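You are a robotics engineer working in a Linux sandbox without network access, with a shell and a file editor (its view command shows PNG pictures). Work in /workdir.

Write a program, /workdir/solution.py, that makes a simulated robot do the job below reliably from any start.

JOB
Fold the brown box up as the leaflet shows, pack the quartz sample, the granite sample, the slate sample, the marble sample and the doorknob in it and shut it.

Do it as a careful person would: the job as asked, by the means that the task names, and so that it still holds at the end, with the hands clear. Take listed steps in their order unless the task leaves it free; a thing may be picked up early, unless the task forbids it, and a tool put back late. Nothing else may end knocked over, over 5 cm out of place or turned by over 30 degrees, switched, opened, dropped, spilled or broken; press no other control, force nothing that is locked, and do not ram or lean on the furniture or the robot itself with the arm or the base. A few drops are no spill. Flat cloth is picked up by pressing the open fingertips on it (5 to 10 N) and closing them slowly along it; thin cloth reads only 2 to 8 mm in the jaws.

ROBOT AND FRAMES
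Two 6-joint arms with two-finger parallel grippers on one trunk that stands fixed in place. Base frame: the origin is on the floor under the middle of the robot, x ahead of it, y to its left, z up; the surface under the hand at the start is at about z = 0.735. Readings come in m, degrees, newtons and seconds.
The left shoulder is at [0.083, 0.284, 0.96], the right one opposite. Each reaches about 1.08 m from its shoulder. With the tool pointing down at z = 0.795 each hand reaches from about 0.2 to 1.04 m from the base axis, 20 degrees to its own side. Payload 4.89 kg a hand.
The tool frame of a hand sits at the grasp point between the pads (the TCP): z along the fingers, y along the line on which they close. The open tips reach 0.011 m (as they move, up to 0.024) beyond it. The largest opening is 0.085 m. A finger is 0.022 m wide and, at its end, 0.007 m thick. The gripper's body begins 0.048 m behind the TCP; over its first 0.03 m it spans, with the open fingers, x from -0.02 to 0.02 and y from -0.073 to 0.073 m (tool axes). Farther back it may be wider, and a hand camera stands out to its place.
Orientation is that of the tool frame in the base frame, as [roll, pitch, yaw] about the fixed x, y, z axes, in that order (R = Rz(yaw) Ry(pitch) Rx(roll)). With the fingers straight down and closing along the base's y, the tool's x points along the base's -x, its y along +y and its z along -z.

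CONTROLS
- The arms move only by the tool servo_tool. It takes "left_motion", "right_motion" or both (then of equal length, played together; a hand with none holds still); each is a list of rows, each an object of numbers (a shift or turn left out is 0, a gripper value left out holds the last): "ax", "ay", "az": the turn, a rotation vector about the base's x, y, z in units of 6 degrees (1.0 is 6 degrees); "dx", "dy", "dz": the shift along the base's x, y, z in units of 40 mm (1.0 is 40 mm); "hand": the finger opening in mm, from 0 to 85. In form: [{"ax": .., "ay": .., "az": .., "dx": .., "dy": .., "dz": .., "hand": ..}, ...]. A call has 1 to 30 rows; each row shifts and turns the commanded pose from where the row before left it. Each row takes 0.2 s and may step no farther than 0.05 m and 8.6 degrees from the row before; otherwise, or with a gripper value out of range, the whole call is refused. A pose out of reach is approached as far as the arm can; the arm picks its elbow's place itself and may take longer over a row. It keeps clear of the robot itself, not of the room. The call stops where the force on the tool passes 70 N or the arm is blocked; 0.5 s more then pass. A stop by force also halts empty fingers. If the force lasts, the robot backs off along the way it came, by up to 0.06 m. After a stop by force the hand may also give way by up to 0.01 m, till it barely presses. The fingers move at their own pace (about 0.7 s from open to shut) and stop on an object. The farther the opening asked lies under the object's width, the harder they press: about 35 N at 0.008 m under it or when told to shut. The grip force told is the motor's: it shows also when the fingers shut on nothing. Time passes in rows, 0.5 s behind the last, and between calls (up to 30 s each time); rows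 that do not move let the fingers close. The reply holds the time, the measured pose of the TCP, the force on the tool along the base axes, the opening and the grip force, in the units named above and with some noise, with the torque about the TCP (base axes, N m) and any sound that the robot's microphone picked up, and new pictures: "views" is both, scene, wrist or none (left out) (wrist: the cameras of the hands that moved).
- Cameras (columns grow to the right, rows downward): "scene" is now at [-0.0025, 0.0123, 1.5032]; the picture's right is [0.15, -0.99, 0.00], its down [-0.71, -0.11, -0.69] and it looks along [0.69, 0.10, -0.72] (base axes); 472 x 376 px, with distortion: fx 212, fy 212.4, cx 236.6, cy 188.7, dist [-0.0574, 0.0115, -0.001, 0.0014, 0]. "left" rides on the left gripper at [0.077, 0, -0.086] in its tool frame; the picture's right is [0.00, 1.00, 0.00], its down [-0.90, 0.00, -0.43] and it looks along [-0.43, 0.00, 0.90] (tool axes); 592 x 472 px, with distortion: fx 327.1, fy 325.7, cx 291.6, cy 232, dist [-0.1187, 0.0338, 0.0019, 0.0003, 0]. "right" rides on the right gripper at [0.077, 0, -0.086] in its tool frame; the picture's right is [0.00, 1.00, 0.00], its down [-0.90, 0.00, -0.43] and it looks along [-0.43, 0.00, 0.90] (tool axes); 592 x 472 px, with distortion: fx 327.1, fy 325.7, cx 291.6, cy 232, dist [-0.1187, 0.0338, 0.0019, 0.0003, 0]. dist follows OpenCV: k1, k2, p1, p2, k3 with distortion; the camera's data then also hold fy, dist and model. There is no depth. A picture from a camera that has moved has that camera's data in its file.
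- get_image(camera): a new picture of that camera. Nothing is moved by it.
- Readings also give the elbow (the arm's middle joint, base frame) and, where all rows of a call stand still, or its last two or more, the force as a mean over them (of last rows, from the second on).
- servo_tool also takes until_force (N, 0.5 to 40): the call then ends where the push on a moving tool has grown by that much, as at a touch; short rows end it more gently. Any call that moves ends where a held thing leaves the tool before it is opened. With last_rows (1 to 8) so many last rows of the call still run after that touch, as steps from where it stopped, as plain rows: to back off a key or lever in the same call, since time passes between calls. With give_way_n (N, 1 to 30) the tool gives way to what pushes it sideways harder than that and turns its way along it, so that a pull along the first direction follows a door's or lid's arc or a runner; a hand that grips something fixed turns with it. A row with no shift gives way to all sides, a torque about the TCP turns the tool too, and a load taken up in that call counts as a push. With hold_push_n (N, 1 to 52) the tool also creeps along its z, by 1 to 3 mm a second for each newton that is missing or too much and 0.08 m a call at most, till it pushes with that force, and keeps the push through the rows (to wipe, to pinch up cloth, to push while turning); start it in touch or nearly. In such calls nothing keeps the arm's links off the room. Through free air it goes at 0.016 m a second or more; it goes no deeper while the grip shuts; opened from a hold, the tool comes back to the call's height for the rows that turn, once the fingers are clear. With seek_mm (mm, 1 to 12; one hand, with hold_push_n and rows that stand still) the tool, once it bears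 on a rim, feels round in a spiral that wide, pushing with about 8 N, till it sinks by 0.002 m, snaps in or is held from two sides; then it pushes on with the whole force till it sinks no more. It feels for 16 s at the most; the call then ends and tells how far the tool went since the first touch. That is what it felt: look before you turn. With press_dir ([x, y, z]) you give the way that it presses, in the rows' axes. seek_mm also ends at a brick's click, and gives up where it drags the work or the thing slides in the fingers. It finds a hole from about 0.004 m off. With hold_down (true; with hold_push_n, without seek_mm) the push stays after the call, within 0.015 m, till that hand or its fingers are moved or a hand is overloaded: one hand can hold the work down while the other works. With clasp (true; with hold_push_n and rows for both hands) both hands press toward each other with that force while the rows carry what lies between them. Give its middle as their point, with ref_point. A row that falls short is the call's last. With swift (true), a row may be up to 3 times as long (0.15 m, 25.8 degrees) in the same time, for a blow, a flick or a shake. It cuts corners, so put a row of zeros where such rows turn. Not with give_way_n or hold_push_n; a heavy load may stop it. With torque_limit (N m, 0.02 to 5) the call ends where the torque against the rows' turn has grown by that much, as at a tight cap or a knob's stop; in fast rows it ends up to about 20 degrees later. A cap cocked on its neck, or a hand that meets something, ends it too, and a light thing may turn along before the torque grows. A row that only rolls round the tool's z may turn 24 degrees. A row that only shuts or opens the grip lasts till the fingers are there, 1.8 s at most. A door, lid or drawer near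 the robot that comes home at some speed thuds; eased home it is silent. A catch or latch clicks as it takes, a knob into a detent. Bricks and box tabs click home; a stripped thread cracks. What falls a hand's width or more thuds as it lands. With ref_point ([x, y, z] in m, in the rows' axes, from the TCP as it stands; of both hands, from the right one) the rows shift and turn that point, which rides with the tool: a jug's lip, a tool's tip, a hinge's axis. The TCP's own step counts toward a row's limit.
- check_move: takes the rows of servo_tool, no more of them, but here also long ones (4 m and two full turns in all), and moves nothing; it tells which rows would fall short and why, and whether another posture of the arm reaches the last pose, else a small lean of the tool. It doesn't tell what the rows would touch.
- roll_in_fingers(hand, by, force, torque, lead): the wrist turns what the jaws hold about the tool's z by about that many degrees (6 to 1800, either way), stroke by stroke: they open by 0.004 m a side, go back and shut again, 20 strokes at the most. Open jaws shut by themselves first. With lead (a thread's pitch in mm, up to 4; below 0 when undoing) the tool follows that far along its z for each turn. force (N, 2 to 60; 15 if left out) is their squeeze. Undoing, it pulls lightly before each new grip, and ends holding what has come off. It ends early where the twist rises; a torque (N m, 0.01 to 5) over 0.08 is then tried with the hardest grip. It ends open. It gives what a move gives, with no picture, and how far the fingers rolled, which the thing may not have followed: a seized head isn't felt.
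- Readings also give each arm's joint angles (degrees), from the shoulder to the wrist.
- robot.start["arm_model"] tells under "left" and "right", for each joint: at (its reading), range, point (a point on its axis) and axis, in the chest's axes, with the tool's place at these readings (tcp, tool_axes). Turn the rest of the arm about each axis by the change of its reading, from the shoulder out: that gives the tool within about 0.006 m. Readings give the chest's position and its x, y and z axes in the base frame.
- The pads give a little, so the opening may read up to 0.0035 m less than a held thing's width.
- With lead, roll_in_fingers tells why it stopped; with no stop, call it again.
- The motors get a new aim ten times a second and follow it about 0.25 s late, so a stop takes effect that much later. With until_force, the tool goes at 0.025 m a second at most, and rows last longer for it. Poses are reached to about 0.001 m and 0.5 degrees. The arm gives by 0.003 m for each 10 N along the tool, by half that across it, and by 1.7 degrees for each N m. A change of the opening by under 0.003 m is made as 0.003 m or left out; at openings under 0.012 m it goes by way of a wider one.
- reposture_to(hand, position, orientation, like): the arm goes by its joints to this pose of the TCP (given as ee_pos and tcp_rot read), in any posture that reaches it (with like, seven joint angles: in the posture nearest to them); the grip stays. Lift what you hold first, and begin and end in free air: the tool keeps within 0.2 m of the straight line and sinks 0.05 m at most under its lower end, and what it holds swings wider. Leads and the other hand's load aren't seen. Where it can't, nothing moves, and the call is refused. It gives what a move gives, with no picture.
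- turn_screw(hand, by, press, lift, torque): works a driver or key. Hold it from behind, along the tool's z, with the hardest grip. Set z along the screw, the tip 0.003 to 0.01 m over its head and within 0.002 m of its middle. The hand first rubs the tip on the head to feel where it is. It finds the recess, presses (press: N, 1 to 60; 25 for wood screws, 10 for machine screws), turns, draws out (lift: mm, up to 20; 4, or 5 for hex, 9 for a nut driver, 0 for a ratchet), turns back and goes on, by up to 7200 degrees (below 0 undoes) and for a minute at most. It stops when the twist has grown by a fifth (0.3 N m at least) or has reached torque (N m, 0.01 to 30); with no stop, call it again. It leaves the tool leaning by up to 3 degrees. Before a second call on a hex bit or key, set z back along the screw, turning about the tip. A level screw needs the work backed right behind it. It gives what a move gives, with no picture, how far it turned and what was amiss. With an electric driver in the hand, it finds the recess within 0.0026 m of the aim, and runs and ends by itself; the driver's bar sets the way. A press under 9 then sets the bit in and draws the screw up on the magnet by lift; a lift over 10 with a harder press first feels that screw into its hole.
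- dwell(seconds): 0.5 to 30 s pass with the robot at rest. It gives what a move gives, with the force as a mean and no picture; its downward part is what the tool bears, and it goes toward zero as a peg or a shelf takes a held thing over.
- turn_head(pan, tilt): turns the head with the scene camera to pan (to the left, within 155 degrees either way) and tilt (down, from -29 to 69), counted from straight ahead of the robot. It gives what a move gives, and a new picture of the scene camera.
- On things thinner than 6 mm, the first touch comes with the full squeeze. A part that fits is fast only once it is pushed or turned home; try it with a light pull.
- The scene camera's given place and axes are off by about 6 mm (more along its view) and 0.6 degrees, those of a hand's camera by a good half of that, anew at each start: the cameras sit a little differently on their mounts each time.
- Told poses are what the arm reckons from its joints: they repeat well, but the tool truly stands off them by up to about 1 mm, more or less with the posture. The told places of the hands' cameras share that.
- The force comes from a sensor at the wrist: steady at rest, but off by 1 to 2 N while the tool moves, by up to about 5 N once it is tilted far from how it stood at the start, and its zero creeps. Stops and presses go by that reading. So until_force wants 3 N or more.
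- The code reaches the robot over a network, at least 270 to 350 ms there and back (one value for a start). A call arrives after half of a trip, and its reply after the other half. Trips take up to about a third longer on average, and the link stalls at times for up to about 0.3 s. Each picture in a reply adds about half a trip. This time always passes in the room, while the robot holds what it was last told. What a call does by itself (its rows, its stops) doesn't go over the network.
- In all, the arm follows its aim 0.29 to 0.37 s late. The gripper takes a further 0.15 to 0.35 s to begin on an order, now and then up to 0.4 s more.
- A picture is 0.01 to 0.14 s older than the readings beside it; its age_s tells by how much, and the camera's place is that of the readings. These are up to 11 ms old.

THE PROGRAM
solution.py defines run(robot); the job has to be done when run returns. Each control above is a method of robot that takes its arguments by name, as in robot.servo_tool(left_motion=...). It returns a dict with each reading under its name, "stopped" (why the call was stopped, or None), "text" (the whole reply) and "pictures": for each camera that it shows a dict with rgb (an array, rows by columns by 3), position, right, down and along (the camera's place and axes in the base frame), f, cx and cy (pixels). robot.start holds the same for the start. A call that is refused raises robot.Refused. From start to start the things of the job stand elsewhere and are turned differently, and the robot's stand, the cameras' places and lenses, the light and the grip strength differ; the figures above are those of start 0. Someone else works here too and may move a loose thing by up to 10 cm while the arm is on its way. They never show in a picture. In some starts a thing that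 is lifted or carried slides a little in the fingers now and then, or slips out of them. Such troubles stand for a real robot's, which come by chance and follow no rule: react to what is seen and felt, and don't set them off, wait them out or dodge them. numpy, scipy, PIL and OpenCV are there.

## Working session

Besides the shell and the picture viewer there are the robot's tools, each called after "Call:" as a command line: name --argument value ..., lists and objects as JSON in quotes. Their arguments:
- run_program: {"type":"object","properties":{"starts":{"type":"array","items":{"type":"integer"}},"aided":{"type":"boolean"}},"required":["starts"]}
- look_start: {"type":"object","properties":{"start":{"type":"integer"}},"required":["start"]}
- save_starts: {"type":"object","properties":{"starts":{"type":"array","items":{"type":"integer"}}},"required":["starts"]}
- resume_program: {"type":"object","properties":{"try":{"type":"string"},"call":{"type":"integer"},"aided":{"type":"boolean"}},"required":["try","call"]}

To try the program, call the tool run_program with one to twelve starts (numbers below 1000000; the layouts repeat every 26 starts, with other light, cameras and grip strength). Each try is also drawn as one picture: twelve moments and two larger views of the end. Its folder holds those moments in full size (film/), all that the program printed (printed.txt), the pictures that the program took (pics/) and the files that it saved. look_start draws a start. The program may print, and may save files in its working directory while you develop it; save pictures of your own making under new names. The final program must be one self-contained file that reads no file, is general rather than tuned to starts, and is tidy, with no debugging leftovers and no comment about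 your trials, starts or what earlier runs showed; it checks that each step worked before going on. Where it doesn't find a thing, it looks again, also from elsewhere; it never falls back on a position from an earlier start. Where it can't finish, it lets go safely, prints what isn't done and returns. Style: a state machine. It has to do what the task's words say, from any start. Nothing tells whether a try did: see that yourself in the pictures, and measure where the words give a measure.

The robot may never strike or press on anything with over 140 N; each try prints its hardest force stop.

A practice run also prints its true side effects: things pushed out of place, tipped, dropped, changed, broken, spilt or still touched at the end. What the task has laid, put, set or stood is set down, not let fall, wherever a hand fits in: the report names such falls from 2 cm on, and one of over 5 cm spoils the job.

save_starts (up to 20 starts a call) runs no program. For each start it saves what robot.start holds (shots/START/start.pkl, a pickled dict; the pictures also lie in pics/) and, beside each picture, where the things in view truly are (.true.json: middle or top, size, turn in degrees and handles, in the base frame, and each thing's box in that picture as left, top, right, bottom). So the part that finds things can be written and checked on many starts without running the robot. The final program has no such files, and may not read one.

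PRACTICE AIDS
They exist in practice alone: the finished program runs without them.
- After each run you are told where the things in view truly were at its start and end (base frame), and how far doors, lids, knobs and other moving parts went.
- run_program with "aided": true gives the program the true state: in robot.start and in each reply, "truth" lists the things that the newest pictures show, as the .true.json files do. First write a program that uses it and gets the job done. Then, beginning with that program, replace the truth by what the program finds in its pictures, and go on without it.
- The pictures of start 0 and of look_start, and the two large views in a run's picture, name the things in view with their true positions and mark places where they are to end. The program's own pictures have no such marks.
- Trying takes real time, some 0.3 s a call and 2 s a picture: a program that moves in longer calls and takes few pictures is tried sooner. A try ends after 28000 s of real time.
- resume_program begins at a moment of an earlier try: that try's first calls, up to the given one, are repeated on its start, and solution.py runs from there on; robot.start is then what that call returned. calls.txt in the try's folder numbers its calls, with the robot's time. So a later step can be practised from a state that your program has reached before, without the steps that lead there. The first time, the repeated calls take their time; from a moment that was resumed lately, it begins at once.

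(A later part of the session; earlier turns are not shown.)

View /workdir/dev/t.png

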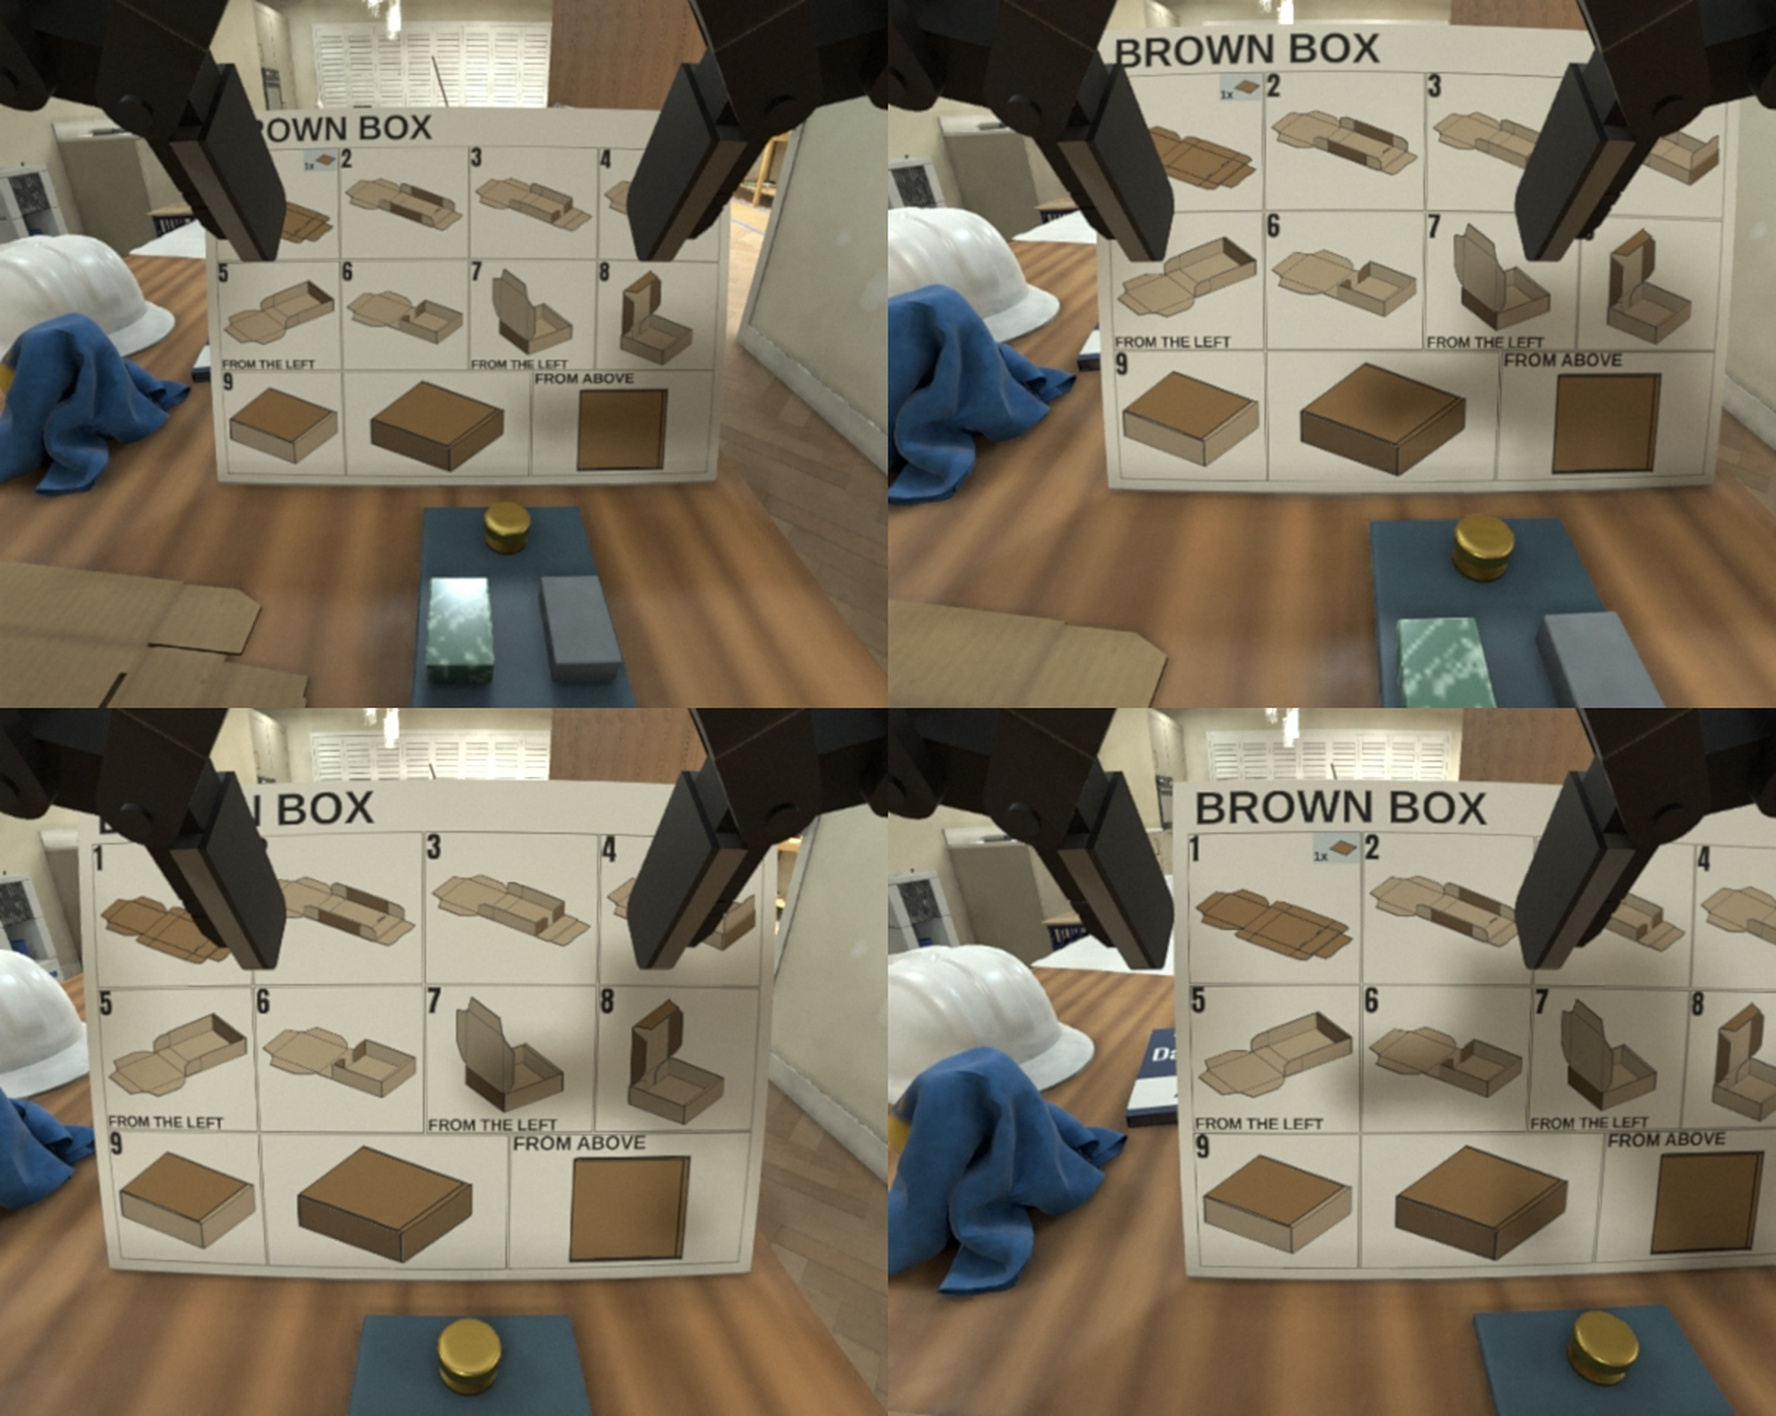

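```bash
cd /workdir; cat > dev/geo.py <<'E'
import json,pickle,numpy as np,collections
acc=collections.defaultdict(lambda: collections.defaultdict(list))
for s in range(26):
    T={}
    for c in ['scene','right','left']:
        for t in json.load(open(f'shots/{s}/pics/000_{c}.true.json'))['things']:
            T[t['name']]=t
    b=T['brown box']; c=np.array(b['centre'])
    if c[2]>0.7365: continue
    # yaw from far parts
    ys=[]
    for k in ['lid flap','lid','inner wall','back wall','front wall','wall top']:
        if 'brown box '+k in T:
            d=np.array(T['brown box '+k]['centre'])-c
            if d[1]<0: d=-d
            ys.append((np.arctan2(-d[0],d[1]),np.hypot(d[0],d[1])**2))
    yaw=sum(a*w for a,w in ys)/sum(w for a,w in ys)
    R=np.array([[np.cos(yaw),-np.sin(yaw),0],[np.sin(yaw),np.cos(yaw),0],[0,0,1]])
    for k,t in T.items():
        if 'pivot' in t:
            acc[k]['c'].append((np.array(t['centre'])-c)@R*1000)
            acc[k]['p'].append((np.array(t['pivot'])-c)@R*1000)
            acc[k]['a'].append(np.array(t['axis'])@R)
            acc[k]['so'].append(t['shut_open'])
            if 'handles' in t: acc[k]['h'].append((np.array(t['handles'][0])-c)@R*1000)
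np.set_printoptions(suppress=True,precision=1)
for k,v in acc.items(): print(k[10:],len(v['c']),{a:np.mean(b,0) for a,b in v.items()})
E
python3 dev/geo.py
python3 -c "
from PIL import Image
W=Image.new('RGB',(444*4,354*5))
for i,s in enumerate(range(9,26)):
    W.paste(Image.open(f'shots/{s}/pics/000_left.png').resize((444,354),Image.LANCZOS),((i%4)*444,(i//4)*354))
W.save('dev/t.png')
"
```

```text
back wall 20 {'c': array([ -0.2, 105.7,   0. ]), 'p': array([-0.2, 81.6,  0. ]), 'a': array([1., 0., 0.]), 'so': array([90.,  0.])}
left back ear 20 {'c': array([-100.7,  105.3,    0. ]), 'p': array([-101.3,   78.3,    0. ]), 'a': array([1., 0., 0.]), 'so': array([90.,  0.]), 'h': array([-90.9, 125.7,   0. ])}
lid 13 {'c': array([ -0.1, 206.2,   0. ]), 'p': array([ -0.2, 129.7,   0. ]), 'a': array([1., 0., 0.]), 'so': array([90.,  0.])}
left lid wing 20 {'c': array([-90.6, 209.4,   0. ]), 'p': array([-72.2, 206.4,   0. ]), 'a': array([-0.,  1.,  0.]), 'so': array([90.,  0.]), 'h': array([-104.1,  220.4,    0. ])}
right back ear 8 {'c': array([100.4, 105.1,   0. ]), 'p': array([101.2,  78.1,   0. ]), 'a': array([1., 0., 0.]), 'so': array([90.,  0.]), 'h': array([ 96.2, 125.5,   0. ])}
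right lid wing 7 {'c': array([ 90.5, 209.3,   0. ]), 'p': array([ 72. , 206.3,   0. ]), 'a': array([ 0., -1.,  0.]), 'so': array([90.,  0.]), 'h': array([103.9, 220.4,   0. ])}
left side 20 {'c': array([-100.8,    0. ,    0. ]), 'p': array([-76.7,   0. ,   0. ]), 'a': array([-0.,  1.,  0.]), 'so': array([90.,  0.])}
lid flap 8 {'c': array([  0. , 302.1,   0. ]), 'p': array([  0.1, 282.8,   0. ]), 'a': array([1., 0., 0.]), 'so': array([90.,  0.]), 'h': array([  0. , 314.6,   0. ])}
left front ear 14 {'c': array([-100.7, -107.4,    0. ]), 'p': array([-101.5,  -78.2,    0. ]), 'a': array([-1., -0.,  0.]), 'so': array([90.,  0.]), 'h': array([ -90.8, -130.2,    0. ])}
front wall 13 {'c': array([  -0.3, -105.8,    0. ]), 'p': array([ -0.1, -81.6,   0. ]), 'a': array([-1., -0.,  0.]), 'so': array([90.,  0.])}
wall top 11 {'c': array([  -0. , -133.1,    0. ]), 'p': array([  -0.2, -129.8,    0. ]), 'a': array([-1., -0.,  0.]), 'so': array([90.,  0.])}
inner wall 9 {'c': array([   0. , -160.3,    0. ]), 'p': array([  -0.1, -136.6,    0. ]), 'a': array([-1., -0.,  0.]), 'so': array([90.,  0.]), 'h': array([  -0.1, -175.9,    0. ])}
right side 5 {'c': array([100.4,  -0.3,   0. ]), 'p': array([76.2, -0.2,  0. ]), 'a': array([-0., -1.,  0.]), 'so': array([90.,  0.])}
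```

View /workdir/dev/t.png

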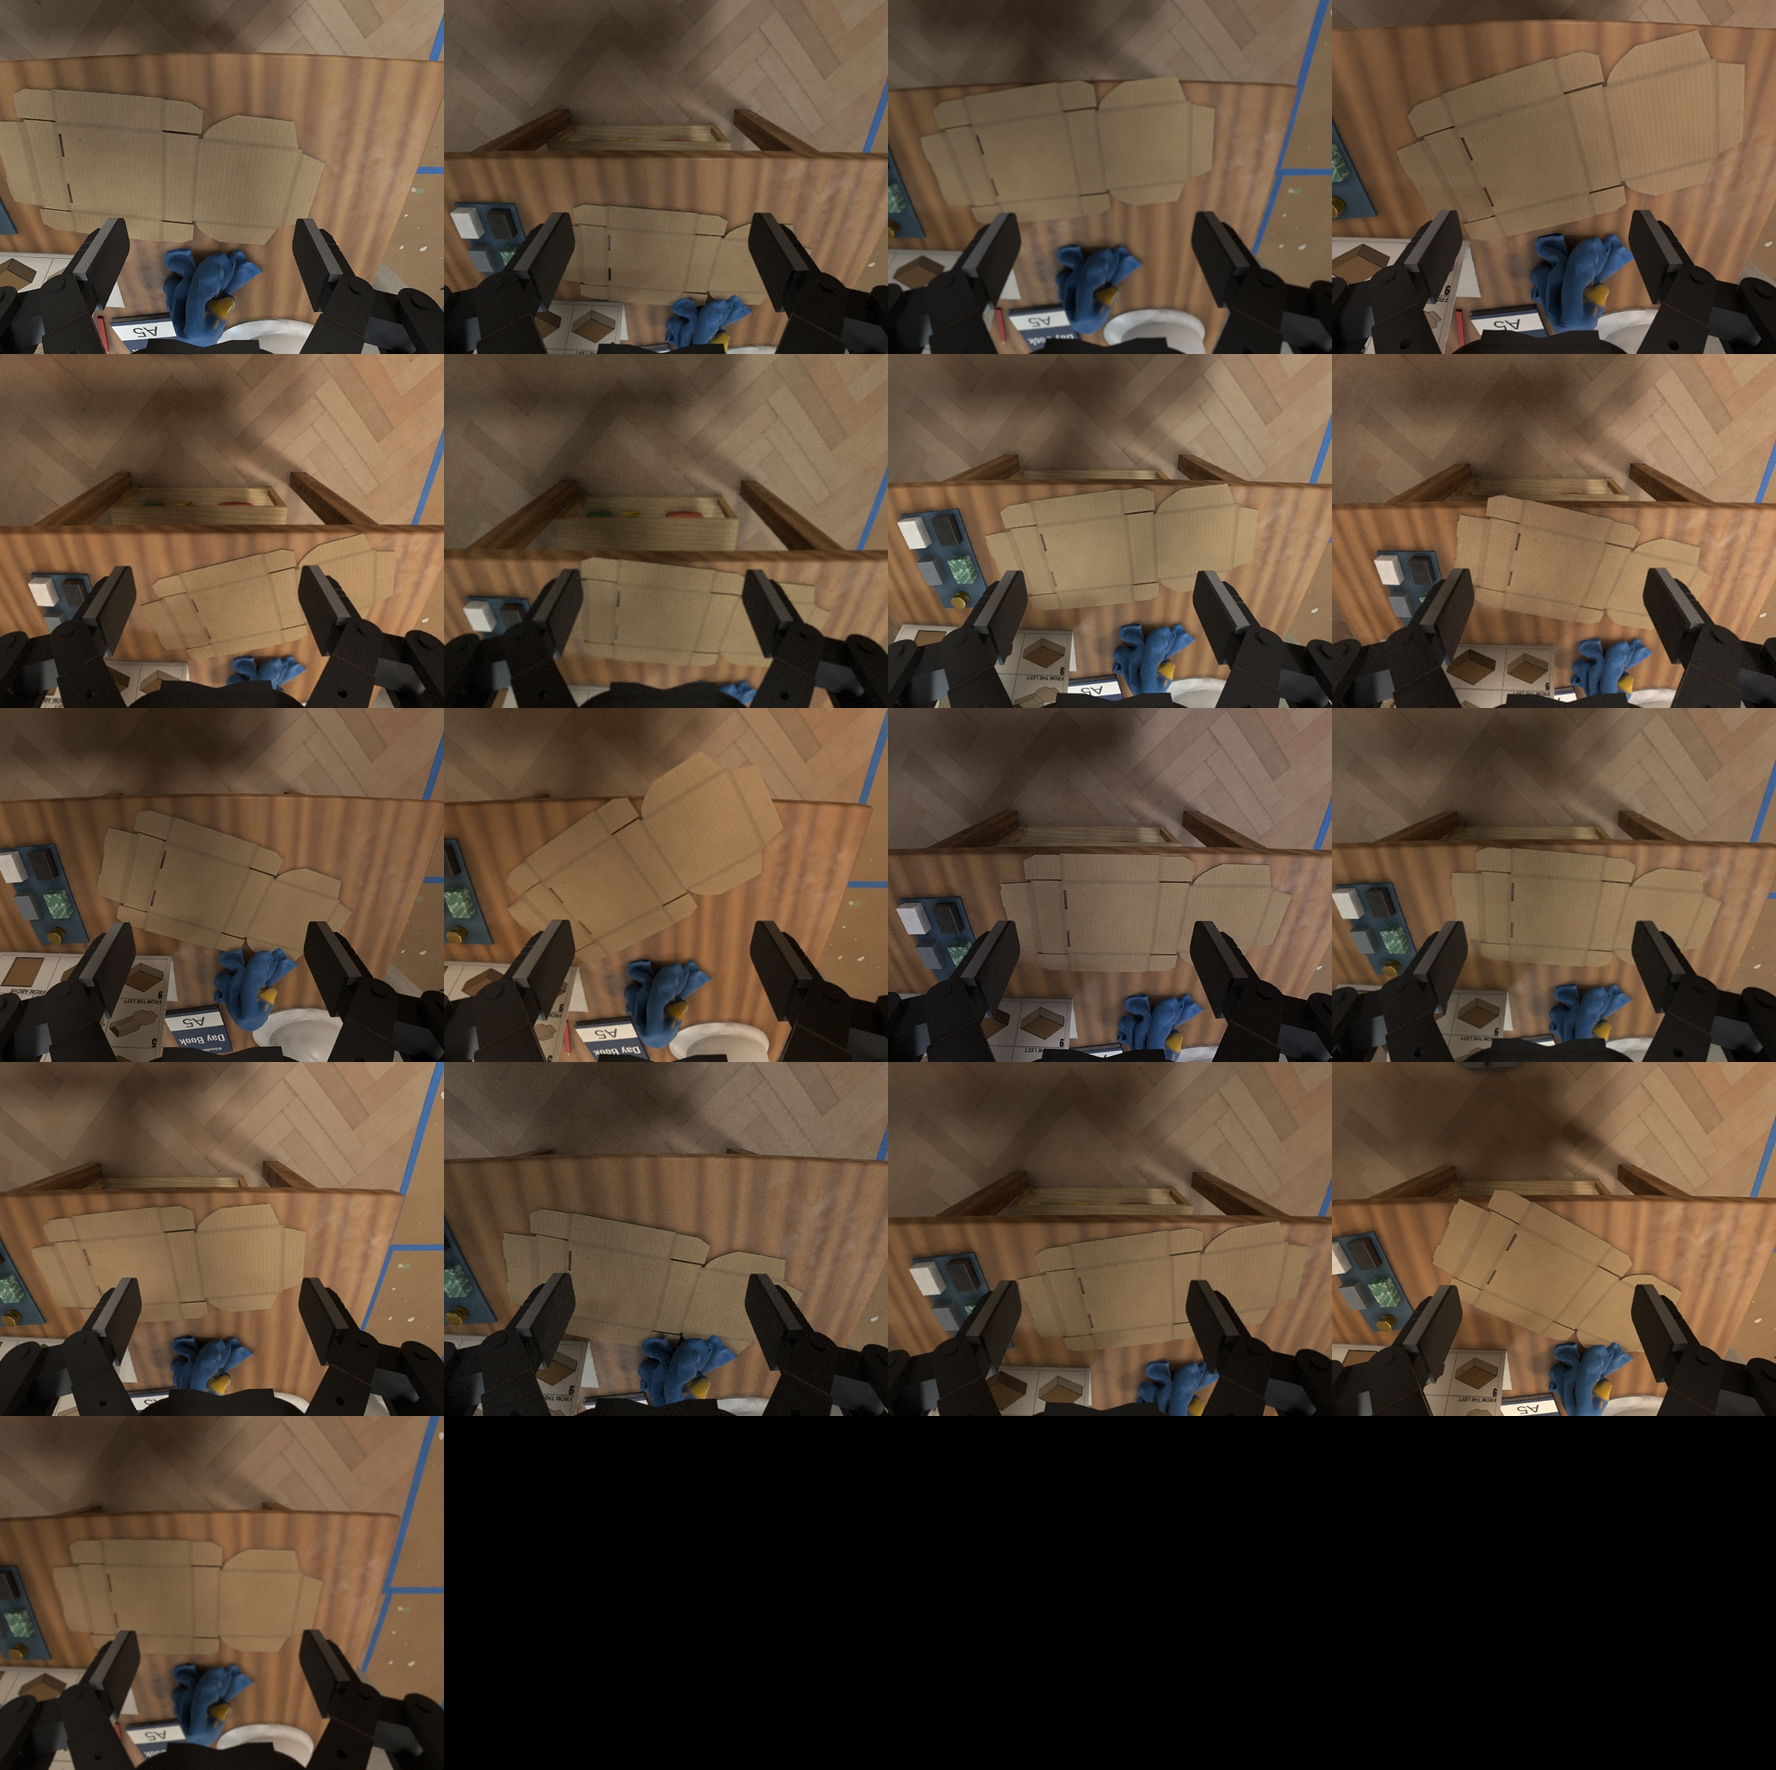

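```bash
cd /workdir; cat > dev/vis.py <<'E'
import json,pickle,numpy as np,cv2
from PIL import Image
def proj(cam,P):
    P=np.asarray(P,float); d=P-np.asarray(cam['position'])
    z=d@np.asarray(cam['along']); z=np.where(z>1e-3,z,np.nan)
    x=d@np.asarray(cam['right'])/z; y=d@np.asarray(cam['down'])/z
    k1,k2,p1,p2,k3=cam['dist']; r2=x*x+y*y; g=1+r2*(k1+r2*(k2+r2*k3))
    xd=x*g+2*p1*x*y+p2*(r2+2*x*x); yd=y*g+p1*(r2+2*y*y)+2*p2*x*y
    return np.stack([cam['cx']+cam['f']*xd,cam['cy']+cam['fy']*yd],-1)
def load(f):
    cam=json.load(open(f[:-4]+'.json')); cam['rgb']=np.array(Image.open(f).convert('RGB')); return cam
def rect(cam,c,yaw,ur,vr,res,z):
    # rows: u, cols: v
    u=np.arange(ur[0],ur[1],res); v=np.arange(vr[0],vr[1],res)
    U,V=np.meshgrid(u,v,indexing='ij'); co,si=np.cos(yaw),np.sin(yaw)
    P=np.stack([c[0]+co*U-si*V,c[1]+si*U+co*V,np.full_like(U,z)],-1)
    m=np.nan_to_num(proj(cam,P),nan=-9).astype(np.float32)
    return cv2.remap(cam['rgb'],m[...,0],m[...,1],cv2.INTER_CUBIC)
def truth(s):
    T={}
    for c in ['scene','right','left']:
        for t in json.load(open(f'/workdir/shots/{s}/pics/000_{c}.true.json'))['things']: T[t['name']]=t
    return T
def boxpose(T):
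    c=np.array(T['brown box']['centre']); ys=[]
    for k in ['lid flap','lid','inner wall','back wall','front wall','wall top']:
        if 'brown box '+k in T:
            d=np.array(T['brown box '+k]['centre'])-c
            if d[1]<0: d=-d
            ys.append((np.arctan2(-d[0],d[1]),np.hypot(d[0],d[1])**2))
    return c,sum(a*w for a,w in ys)/sum(w for a,w in ys)
E
cd dev; python3 -c "
from vis import *
s=12
T=truth(s); c,yaw=boxpose(T)
im=rect(load(f'../shots/{s}/pics/000_left.png'),c,yaw,(-.15,.15),(-.21,.35),1/3000,0.738)
im=np.clip(im*1.4,0,255).astype(np.uint8)
for v in range(-200,350,20):
    x=int((v+210)*3); cv2.line(im,(x,0),(x,12),(0,255,255),1); cv2.putText(im,str(v),(x-15,25),0,0.4,(0,255,255),1)
    for u in range(-140,150,20): cv2.circle(im,(x,int((u+150)*3)),1,(0,0,255),-1)
for u in range(-140,150,20):
    y=int((u+150)*3); cv2.putText(im,str(u),(0,y+4),0,0.4,(0,255,255),1)
Image.fromarray(im).save('t.png')
"
```

```text
(no output)
```

View /workdir/dev/t.png

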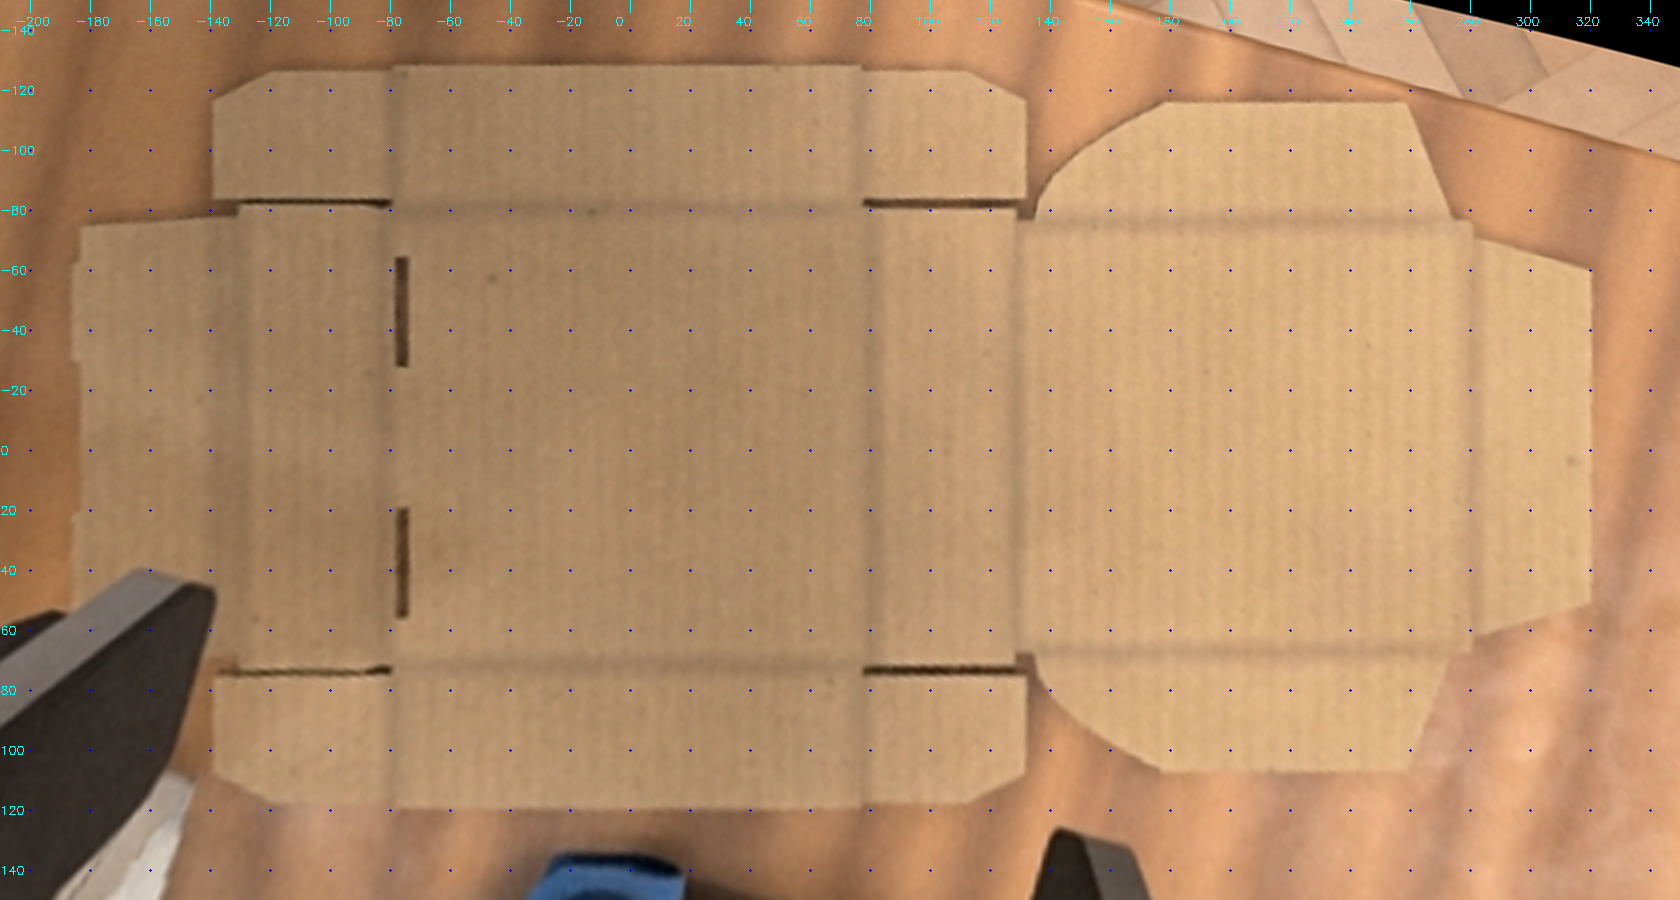

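```bash
cd /workdir
cat > dev/lib.py <<'E'
import numpy as np, time, json, pickle
from scipy.spatial.transform import Rotation as Rot
from PIL import Image
np.set_printoptions(suppress=True,precision=1,linewidth=200)
HANDS=('left','right')
def Rm(rpy): return Rot.from_euler('xyz',rpy,degrees=True).as_matrix()
def rot(ax,deg):
    ax=np.array(ax,float); return Rot.from_rotvec(ax/np.linalg.norm(ax)*np.radians(deg)).as_matrix()
X,Y,Z=np.eye(3)
def frame(z,y):
    z=np.array(z,float); z/=np.linalg.norm(z); y=np.array(y,float); y-=z*(y@z); y/=np.linalg.norm(y)
    return np.column_stack([np.cross(y,z),y,z])
DOWN=frame([0,0,-1],[0,1,0])
def tiplen(w): return 11+np.sqrt(57.5**2-(37-(85-w)/2)**2)-44
SHORT={'left side':'Ls','right side':'Rs','left front ear':'Lfe','right front ear':'Rfe','front wall':'F','wall top':'T','inner wall':'I','left back ear':'Lbe','right back ear':'Rbe','back wall':'B','lid':'lid','left lid wing':'Lw','right lid wing':'Rw','lid flap':'fl'}
class B:
    """box-frame mm helper; poses are (tip point, R) in box frame, z=0 table"""
    def __init__(s,robot):
        s.r=robot; s.last=robot.start; s.n=0
        s.cmd={h:s.meas(h) for h in HANDS}
        s.w={h:min(85,s.last[h+'_opening']*1000) for h in HANDS}
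        s.T={}; s.upd(); s.setbox()
    def meas(s,h): return (np.array(s.last[h+'_ee_pos'])*1000,Rm(s.last[h+'_tcp_rot']))
    def upd(s):
        s.new={t['name']:t for t in s.last.get('truth',[])}; s.T.update(s.new)
    def setbox(s):
        t=s.T['brown box']; c=np.array(t['centre'])*1000; ys=[]
        for k in ['back wall','front wall']:
            if 'brown box '+k in s.new:
                d=np.array(s.new['brown box '+k]['pivot'])*1000-c
                if k[0]=='f': d=-d
                ys.append(np.degrees(np.arctan2(-d[0],d[1])))
        for k in ['left side','right side']:
            if 'brown box '+k in s.new:
                d=np.array(s.new['brown box '+k]['pivot'])*1000-c
                if k[0]=='l': d=-d
                ys.append(np.degrees(np.arctan2(d[1],d[0])))
        s.yaw=np.mean(ys+[t['yaw']]); s.O=np.array([c[0],c[1],735.]); s.Q=rot(Z,s.yaw)
        print('box',s.O,round(s.yaw,1))
    def ang(s):
        t=s.T['brown box']
        return ' '.join(f"{v}={s.new['brown box '+k]['now']:.0f}" for k,v in SHORT.items() if 'brown box '+k in s.new)+f" box={(np.array(t['centre'])*1000-s.O)@s.Q} y{t['yaw']} t{t['tilt']}"
    def tcp(s,p,R,w):
        Rw=s.Q@R; return s.O+s.Q@np.array(p,float)-Rw[:,2]*tiplen(w),Rw
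    def tip(s,h,cmd=False):
        p,R=s.cmd[h] if cmd else s.meas(h)
        w=s.w[h] if cmd else s.last[h+'_opening']*1000
        return (p+R[:,2]*tiplen(min(w,85))-s.O)@s.Q, s.Q.T@R
    def rows(s,h,path,step,astep):
        out=[]; p0,R0=s.cmd[h]; w0=s.w[h]
        for wp in path:
            p,R=wp[0],wp[1]; w=wp[2] if len(wp)>2 else w0
            p,R=s.tcp(p,R,w)
            rv=Rot.from_matrix(R@R0.T).as_rotvec(degrees=True)
            out.append((p-p0,rv,w,w!=w0,int(max(1,np.ceil(np.linalg.norm(p-p0)/step),np.ceil(np.linalg.norm(rv)/astep)))))
            p0,R0,w0=p,R,w
        return out,(p0,R0),w0
    def move(s,left=None,right=None,step=35,astep=8,views=None,tag='',still=0,**k):
        P={h:p for h,p in (('left',left),('right',right)) if p is not None}
        seg={h:s.rows(h,p,step,astep) for h,p in P.items()}
        n=[max(seg[h][0][i][4] for h in P) for i in range(len(next(iter(P.values()))))]
        M={}
        for h in P:
            M[h]=[]
            for (d,rv,w,ch,_),m in zip(seg[h][0],n):
                d=d/m/40; a=rv/m/6
                for j in range(m):
                    row=dict(dx=d[0],dy=d[1],dz=d[2],ax=a[0],ay=a[1],az=a[2])
                    if ch and j==0: row['hand']=float(w)
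                    M[h].append(row)
            M[h]+=[dict(dx=0.)]*still
        N=sum(n)+still
        for i in range(0,N,30):
            kw={h+'_motion':M[h][i:i+30] for h in P}; kw.update(k)
            if views and i+30>=N: kw['views']=views
            s.last=s.r.servo_tool(**kw); s.n+=1
            if s.last['stopped']: break
        for h in P:
            s.cmd[h]=seg[h][1]; s.w[h]=seg[h][2]
            if s.last['stopped'] or 'hold_push_n' in k or 'give_way_n' in k: s.cmd[h]=s.meas(h)
        s.upd(); s.rep(tag,P)
        return s.last
    def rep(s,tag,P=HANDS):
        extra=[l for l in s.last['text'].split('\n') if not any(l.startswith(x) for x in ('clock','left_','right_','chest','head','left joints','right joints','truth','pictures'))]
        print(f'#{s.n} {tag}',*[f"{h[0].upper()}{s.tip(h)[0]} f{np.array(s.last[h+'_ft_force'])@s.Q} w{s.last[h+'_opening']*1000:.1f}" for h in P],'|',s.ang(),*[e[:160] for e in extra])
    def pic(s,c):
        s.last=s.r.get_image(camera=c); s.n+=1; s.upd(); print(f'#{s.n} pic',c,s.ang())
def S(a): return np.sin(np.radians(a))
def C(a): return np.cos(np.radians(a))
E
cat > dev/mk.sh <<'E'
#!/bin/bash
cat /workdir/dev/lib.py - > /workdir/solution.py
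E
chmod +x dev/mk.sh; dev/mk.sh <<'E'
def run(robot):
    b=B(robot)
    Rr=rot(X,40)@rot(Z,90)@DOWN
    Rl=DOWN
    b.move(right=[([20,-30,60],Rr,0)],left=[([-140,20,60],Rl,40)],views='both')
    b.move(right=[([20,-30,14],Rr,0)])
    b.move(right=[([20,-30,0],Rr,0)],until_force=15,step=3,tag='press')
    b.move(left=[([-142,20,8],Rl,40)])
    b.move(left=[([-142,20,0.5],Rl,40)],step=2,views='both')
    b.move(left=[([-130,20,0.5],Rl,40)],step=1,until_force=4,tag='touch')
    p=b.tip('left')[0]
    L=-p[0]-11-76.5
    print(L)
    for a in [10,20,30,45,60,75,90]:
        u=-76.5-(L-0.5)*C(a)-1.5*S(a)-11; z=0.5+48*S(a)-min(20,max(0,a-20)*0.4)
        b.move(left=[([u,20,z],Rl,40)],step=3,still=2,tag=str(a),views='wrist' if a in (20,60) else None)
    b.move(left=[([-140,20,30],Rl,40)],step=10,views='both')
    b.last=robot.dwell(seconds=5); b.upd(); b.rep('dwell')
    b.pic('scene')
E
```

```text
(no output)
```

Call:
run_program --starts '[0]' --aided true

```text
start 0: the program ran to its end; ended at 40 s after 16 calls; force stops 0; side effects: sample box is still touched; picture: runs/005_start0/film.png
truly, at the start (base frame, m): brown box middle [0.674, 0.248, 0.736], turned -3.0 degrees; quartz sample middle [0.67, -0.091, 0.753], turned -90.0 degrees; brown box inside top [0.674, 0.25, 0.738], turned -3.0 degrees; granite sample middle [0.67, -0.023, 0.753], turned -90.0 degrees; slate sample middle [0.756, -0.091, 0.753], turned -90.0 degrees; marble sample middle [0.756, -0.023, 0.753], turned -90.0 degrees; doorknob middle [0.832, -0.057, 0.754], turned -90.0 degrees; brown box back wall middle [0.68, 0.354, 0.736], turned to -0.0 degrees (shut 90.0, open 0.0); brown box left back ear middle [0.58, 0.359, 0.736], turned to 0.0 degrees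 (shut 90.0, open 0.0); brown box lid middle [0.687, 0.454, 0.736], turned to 0.0 degrees (shut 90.0, open 0.0); brown box left lid wing middle [0.596, 0.463, 0.736], turned to 0.0 degrees (shut 90.0, open 0.0); brown box right back ear middle [0.781, 0.347, 0.736], turned to 0.0 degrees (shut 90.0, open 0.0); brown box right lid wing middle [0.777, 0.452, 0.736], turned to 0.0 degrees (shut 90.0, open 0.0); brown box left side middle [0.574, 0.254, 0.736], turned to -0.0 degrees (shut 90.0, open 0.0); brown box lid flap middle [0.692, 0.55, 0.736], turned to 0.0 degrees (shut 90.0, open 0.0); blue swatch board middle [0.75, -0.057, 0.739], turned -90.0 degrees
truly, at the end (base frame, m): brown box middle [0.676, 0.248, 0.737], turned -4.0 degrees; quartz sample middle [0.67, -0.091, 0.753], turned -90.0 degrees; brown box inside top [0.676, 0.25, 0.738], turned -4.0 degrees; granite sample middle [0.67, -0.023, 0.753], turned -90.0 degrees; brown box front wall middle [0.669, 0.142, 0.737], turned to 0.0 degrees (shut 90.0, open 0.0); brown box left side middle [0.575, 0.254, 0.737], turned to 0.0 degrees (shut 90.0, open 0.0); brown box wall top middle [0.667, 0.115, 0.737], turned to -0.0 degrees (shut 90.0, open 0.0); brown box right side middle [0.776, 0.242, 0.737], turned to 0.0 degrees (shut 90.0, open 0.0); brown box right front ear middle [0.769, 0.134, 0.737], turned to 0.0 degrees (shut 90.0, open 0.0); brown box left back ear middle [0.582, 0.359, 0.737], turned to 0.0 degrees (shut 90.0, open 0.0); brown box inner wall middle [0.666, 0.088, 0.737], turned to -0.0 degrees (shut 90.0, open 0.0); brown box left front ear middle [0.569, 0.147, 0.737], turned to 0.0 degrees (shut 90.0, open 0.0); brown box back wall middle [0.682, 0.354, 0.736], turned to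 -0.0 degrees (shut 90.0, open 0.0); brown box right back ear middle [0.782, 0.347, 0.737], turned to 0.0 degrees (shut 90.0, open 0.0); brown box left lid wing middle [0.598, 0.463, 0.737], turned to 0.0 degrees (shut 90.0, open 0.0); brown box lid middle [0.689, 0.454, 0.736], turned to 0.0 degrees (shut 90.0, open 0.0)
truly, parts that move: brown box back wall turns from 90 (shut) to 0 (open) degrees: -0 at the start, -0 to -0 on the way, -0 at the end; brown box left back ear turns from 90 (shut) to 0 (open) degrees: 0 at the start, 0 to 0 on the way, 0 at the end; brown box lid turns from 90 (shut) to 0 (open) degrees: 0 at the start, 0 to 0 on the way, 0 at the end; brown box left lid wing turns from 90 (shut) to 0 (open) degrees: 0 at the start, 0 to 0 on the way, 0 at the end; brown box right back ear turns from 90 (shut) to 0 (open) degrees: 0 at the start, 0 to 0 on the way, 0 at the end; brown box right lid wing turns from 90 (shut) to 0 (open) degrees: 0 at the start, 0 to 0 on the way, 0 at the end; brown box left side turns from 90 (shut) to 0 (open) degrees: -0 at the start, -0 to -0 on the way, 0 at the end; brown box lid flap turns from 90 (shut) to 0 (open) degrees: 0 at the start, 0 to 0 on the way, 0 at the end
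5  14.6] f[ 1.  -0.5  0.7] w0.0 | Ls=-0 Rs=-0 Lfe=-0 Rfe=-0 F=-0 T=-0 I=0 Lbe=0 Rbe=0 B=-0 Lw=0 box=[0. 0. 1.] y-3.0 t0
#3 press R[ 20.4 -30.5   9.8] f[ 0.9 -0.1  2.5] w0.0 | Ls=0 Rs=0 Lfe=0 Rfe=0 F=0 T=-0 I=-0 Lbe=0 Rbe=0 B=-0 Lw=-0 box=[0. 0. 1.] y-3.0 t0 stopped in row 5 (right hand): the force on the tool changed by as much as was asked; the commanded pose now lies on the row's line, as far along as the tool go
#4  L[-142.8   20.6    8.2] f[ 0.5 -0.5  0.4] w39.5 | Ls=0 Rs=0 Lfe=0 Rfe=0 F=0 T=-0 I=-0 Lbe=0 Rbe=0 B=0 Lw=0 box=[0. 0. 1.] y-3.0 t0
#5  L[-142.7   20.7    0.8] f[ 0.1 -0.3 -0.3] w39.5 | Ls=0 Rs=0 Lfe=0 Rfe=0 F=0 T=-0 I=-0 Lbe=0 Rbe=0 B=-0 lid=-0 Lw=0 box=[0. 0. 1.] y-3.0 t0
#6 touch L[-134.2   20.5    0.2] f[-0.6 -0.1  0.2] w39.5 | Ls=0 Rs=0 Lfe=0 Rfe=0 F=0 T=-0 I=-0 Lbe=0 Rbe=0 B=-0 lid=-0 Lw=0 box=[2.  0.1 1. ] y-4.0 t0 stopped in row 13 (left hand): the force on the tool changed by as much as was asked; the commanded pose now lies on the row's line, as far along as the tool go
46.69665034326121
#7 10 L[-133.4   19.5    9. ] f[ 0.  -0.7  0.6] w39.5 | Ls=0 Rs=0 Lfe=0 Rfe=0 F=0 T=-0 I=-0 Lbe=0 Rbe=0 B=-0 lid=0 Lw=0 box=[2.  0.1 2. ] y-4.0 t0
#8 20 L[-132.    19.7   17.1] f[ 0.  -0.2  0.3] w39.5 | Ls=0 Rs=0 Lfe=0 Rfe=0 F=0 T=-0 I=-0 Lbe=0 Rbe=0 B=-0 lid=0 Lw=0 box=[2.  0.1 2. ] y-4.0 t0
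#9 30 L[-128.2   20.5   20.9] f[-0.4 -0.7  0. ] w39.5 | Ls=0 Rs=0 Lfe=0 Rfe=0 F=0 T=-0 I=-0 Lbe=0 Rbe=0 B=-0 lid=0 Lw=0 box=[2.  0.1 2. ] y-4.0 t0
#10 45 L[-121.4   20.1   24.6] f[-0.7 -0.6 -0.4] w39.5 | Ls=0 Rs=0 Lfe=0 Rfe=0 F=0 T=-0 I=-0 Lbe=0 Rbe=0 B=-0 lid=0 Lw=0 box=[2.  0.1 2. ] y-4.0 t0
#11 60 L[-112.6   20.2   26.5] f[-0.7 -0.1 -0.1] w39.5 | Ls=0 Rs=0 Lfe=0 Rfe=0 F=0 T=-0 I=-0 Lbe=0 Rbe=0 B=-0 lid=0 Lw=0 box=[2.  0.1 2. ] y-4.0 t0
#12 75 L[-101.7   20.6   27.1] f[ 0.1 -0.4  0.6] w39.5 | Ls=0 Rs=0 Lfe=0 Rfe=0 F=0 T=-0 I=-0 Lbe=0 Rbe=0 B=-0 lid=0 Lw=0 box=[2.  0.1 2. ] y-4.0 t0
#13 90 L[-89.8  20.7  28.2] f[-0.2 -0.3  0.3] w39.5 | Ls=0 Rs=0 Lfe=0 Rfe=0 F=0 T=-0 I=-0 Lbe=0 Rbe=0 B=-0 lid=0 Lw=0 box=[2.  0.1 2. ] y-4.0 t0
#14  L[-140.5   20.7   29.7] f[0.2 0.1 0.1] w39.5 | Ls=0 Rs=0 Lfe=0 Rfe=0 F=0 T=-0 I=-0 Lbe=0 Rbe=0 B=-0 lid=0 Lw=0 box=[2.  0.1 2. ] y-4.0 t0
#14 dwell L[-140.3   20.7   29.8] f[ 0.1 -0.1 -0.1] w39.5 R[ 20.8 -31.    9.8] f[ 0.6 -0.7  1.8] w0.0 | Ls=0 Rs=0 Lfe=0 Rfe=0 F=0 T=-0 I=-0 Lbe=0 Rbe=0 B=-0 lid=0 Lw=0 box=[2.  0.1 2. ] y-4.0 t0
#15 pic scene Ls=0 Rs=0 Lfe=0 Rfe=0 F=0 T=-0 I=-0 Lbe=0 Rbe=0 B=-0 lid=0 Lw=0 box=[2.  0.1 2. ] y-4.0 t0
```

```bash
cd /workdir; cat $(ls -d runs/* | tail -1)/printed.txt
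```

```text
box [674. 248. 735.] -3.4
#1  L[-140.9   20.7   59.9] f[-0.5 -0.1  0.3] w39.5 R[ 19.8 -30.4  60.5] f[ 0.6 -0.5  0.6] w0.0 | Ls=-0 Rs=-0 Lfe=-0 Rfe=-0 F=-0 T=-0 I=0 Lbe=0 Rbe=0 B=-0 Lw=0 box=[0. 0. 1.] y-3.0 t0
#2  R[ 20.3 -30.5  14.6] f[ 1.  -0.5  0.7] w0.0 | Ls=-0 Rs=-0 Lfe=-0 Rfe=-0 F=-0 T=-0 I=0 Lbe=0 Rbe=0 B=-0 Lw=0 box=[0. 0. 1.] y-3.0 t0
#3 press R[ 20.4 -30.5   9.8] f[ 0.9 -0.1  2.5] w0.0 | Ls=0 Rs=0 Lfe=0 Rfe=0 F=0 T=-0 I=-0 Lbe=0 Rbe=0 B=-0 Lw=-0 box=[0. 0. 1.] y-3.0 t0 stopped in row 5 (right hand): the force on the tool changed by as much as was asked; the commanded pose now lies on the row's line, as far along as the tool go
#4  L[-142.8   20.6    8.2] f[ 0.5 -0.5  0.4] w39.5 | Ls=0 Rs=0 Lfe=0 Rfe=0 F=0 T=-0 I=-0 Lbe=0 Rbe=0 B=0 Lw=0 box=[0. 0. 1.] y-3.0 t0
#5  L[-142.7   20.7    0.8] f[ 0.1 -0.3 -0.3] w39.5 | Ls=0 Rs=0 Lfe=0 Rfe=0 F=0 T=-0 I=-0 Lbe=0 Rbe=0 B=-0 lid=-0 Lw=0 box=[0. 0. 1.] y-3.0 t0
#6 touch L[-134.2   20.5    0.2] f[-0.6 -0.1  0.2] w39.5 | Ls=0 Rs=0 Lfe=0 Rfe=0 F=0 T=-0 I=-0 Lbe=0 Rbe=0 B=-0 lid=-0 Lw=0 box=[2.  0.1 1. ] y-4.0 t0 stopped in row 13 (left hand): the force on the tool changed by as much as was asked; the commanded pose now lies on the row's line, as far along as the tool go
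46.69665034326121
#7 10 L[-133.4   19.5    9. ] f[ 0.  -0.7  0.6] w39.5 | Ls=0 Rs=0 Lfe=0 Rfe=0 F=0 T=-0 I=-0 Lbe=0 Rbe=0 B=-0 lid=0 Lw=0 box=[2.  0.1 2. ] y-4.0 t0
#8 20 L[-132.    19.7   17.1] f[ 0.  -0.2  0.3] w39.5 | Ls=0 Rs=0 Lfe=0 Rfe=0 F=0 T=-0 I=-0 Lbe=0 Rbe=0 B=-0 lid=0 Lw=0 box=[2.  0.1 2. ] y-4.0 t0
#9 30 L[-128.2   20.5   20.9] f[-0.4 -0.7  0. ] w39.5 | Ls=0 Rs=0 Lfe=0 Rfe=0 F=0 T=-0 I=-0 Lbe=0 Rbe=0 B=-0 lid=0 Lw=0 box=[2.  0.1 2. ] y-4.0 t0
#10 45 L[-121.4   20.1   24.6] f[-0.7 -0.6 -0.4] w39.5 | Ls=0 Rs=0 Lfe=0 Rfe=0 F=0 T=-0 I=-0 Lbe=0 Rbe=0 B=-0 lid=0 Lw=0 box=[2.  0.1 2. ] y-4.0 t0
#11 60 L[-112.6   20.2   26.5] f[-0.7 -0.1 -0.1] w39.5 | Ls=0 Rs=0 Lfe=0 Rfe=0 F=0 T=-0 I=-0 Lbe=0 Rbe=0 B=-0 lid=0 Lw=0 box=[2.  0.1 2. ] y-4.0 t0
#12 75 L[-101.7   20.6   27.1] f[ 0.1 -0.4  0.6] w39.5 | Ls=0 Rs=0 Lfe=0 Rfe=0 F=0 T=-0 I=-0 Lbe=0 Rbe=0 B=-0 lid=0 Lw=0 box=[2.  0.1 2. ] y-4.0 t0
#13 90 L[-89.8  20.7  28.2] f[-0.2 -0.3  0.3] w39.5 | Ls=0 Rs=0 Lfe=0 Rfe=0 F=0 T=-0 I=-0 Lbe=0 Rbe=0 B=-0 lid=0 Lw=0 box=[2.  0.1 2. ] y-4.0 t0
#14  L[-140.5   20.7   29.7] f[0.2 0.1 0.1] w39.5 | Ls=0 Rs=0 Lfe=0 Rfe=0 F=0 T=-0 I=-0 Lbe=0 Rbe=0 B=-0 lid=0 Lw=0 box=[2.  0.1 2. ] y-4.0 t0
#14 dwell L[-140.3   20.7   29.8] f[ 0.1 -0.1 -0.1] w39.5 R[ 20.8 -31.    9.8] f[ 0.6 -0.7  1.8] w0.0 | Ls=0 Rs=0 Lfe=0 Rfe=0 F=0 T=-0 I=-0 Lbe=0 Rbe=0 B=-0 lid=0 Lw=0 box=[2.  0.1 2. ] y-4.0 t0
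#15 pic scene Ls=0 Rs=0 Lfe=0 Rfe=0 F=0 T=-0 I=-0 Lbe=0 Rbe=0 B=-0 lid=0 Lw=0 box=[2.  0.1 2. ] y-4.0 t0
```

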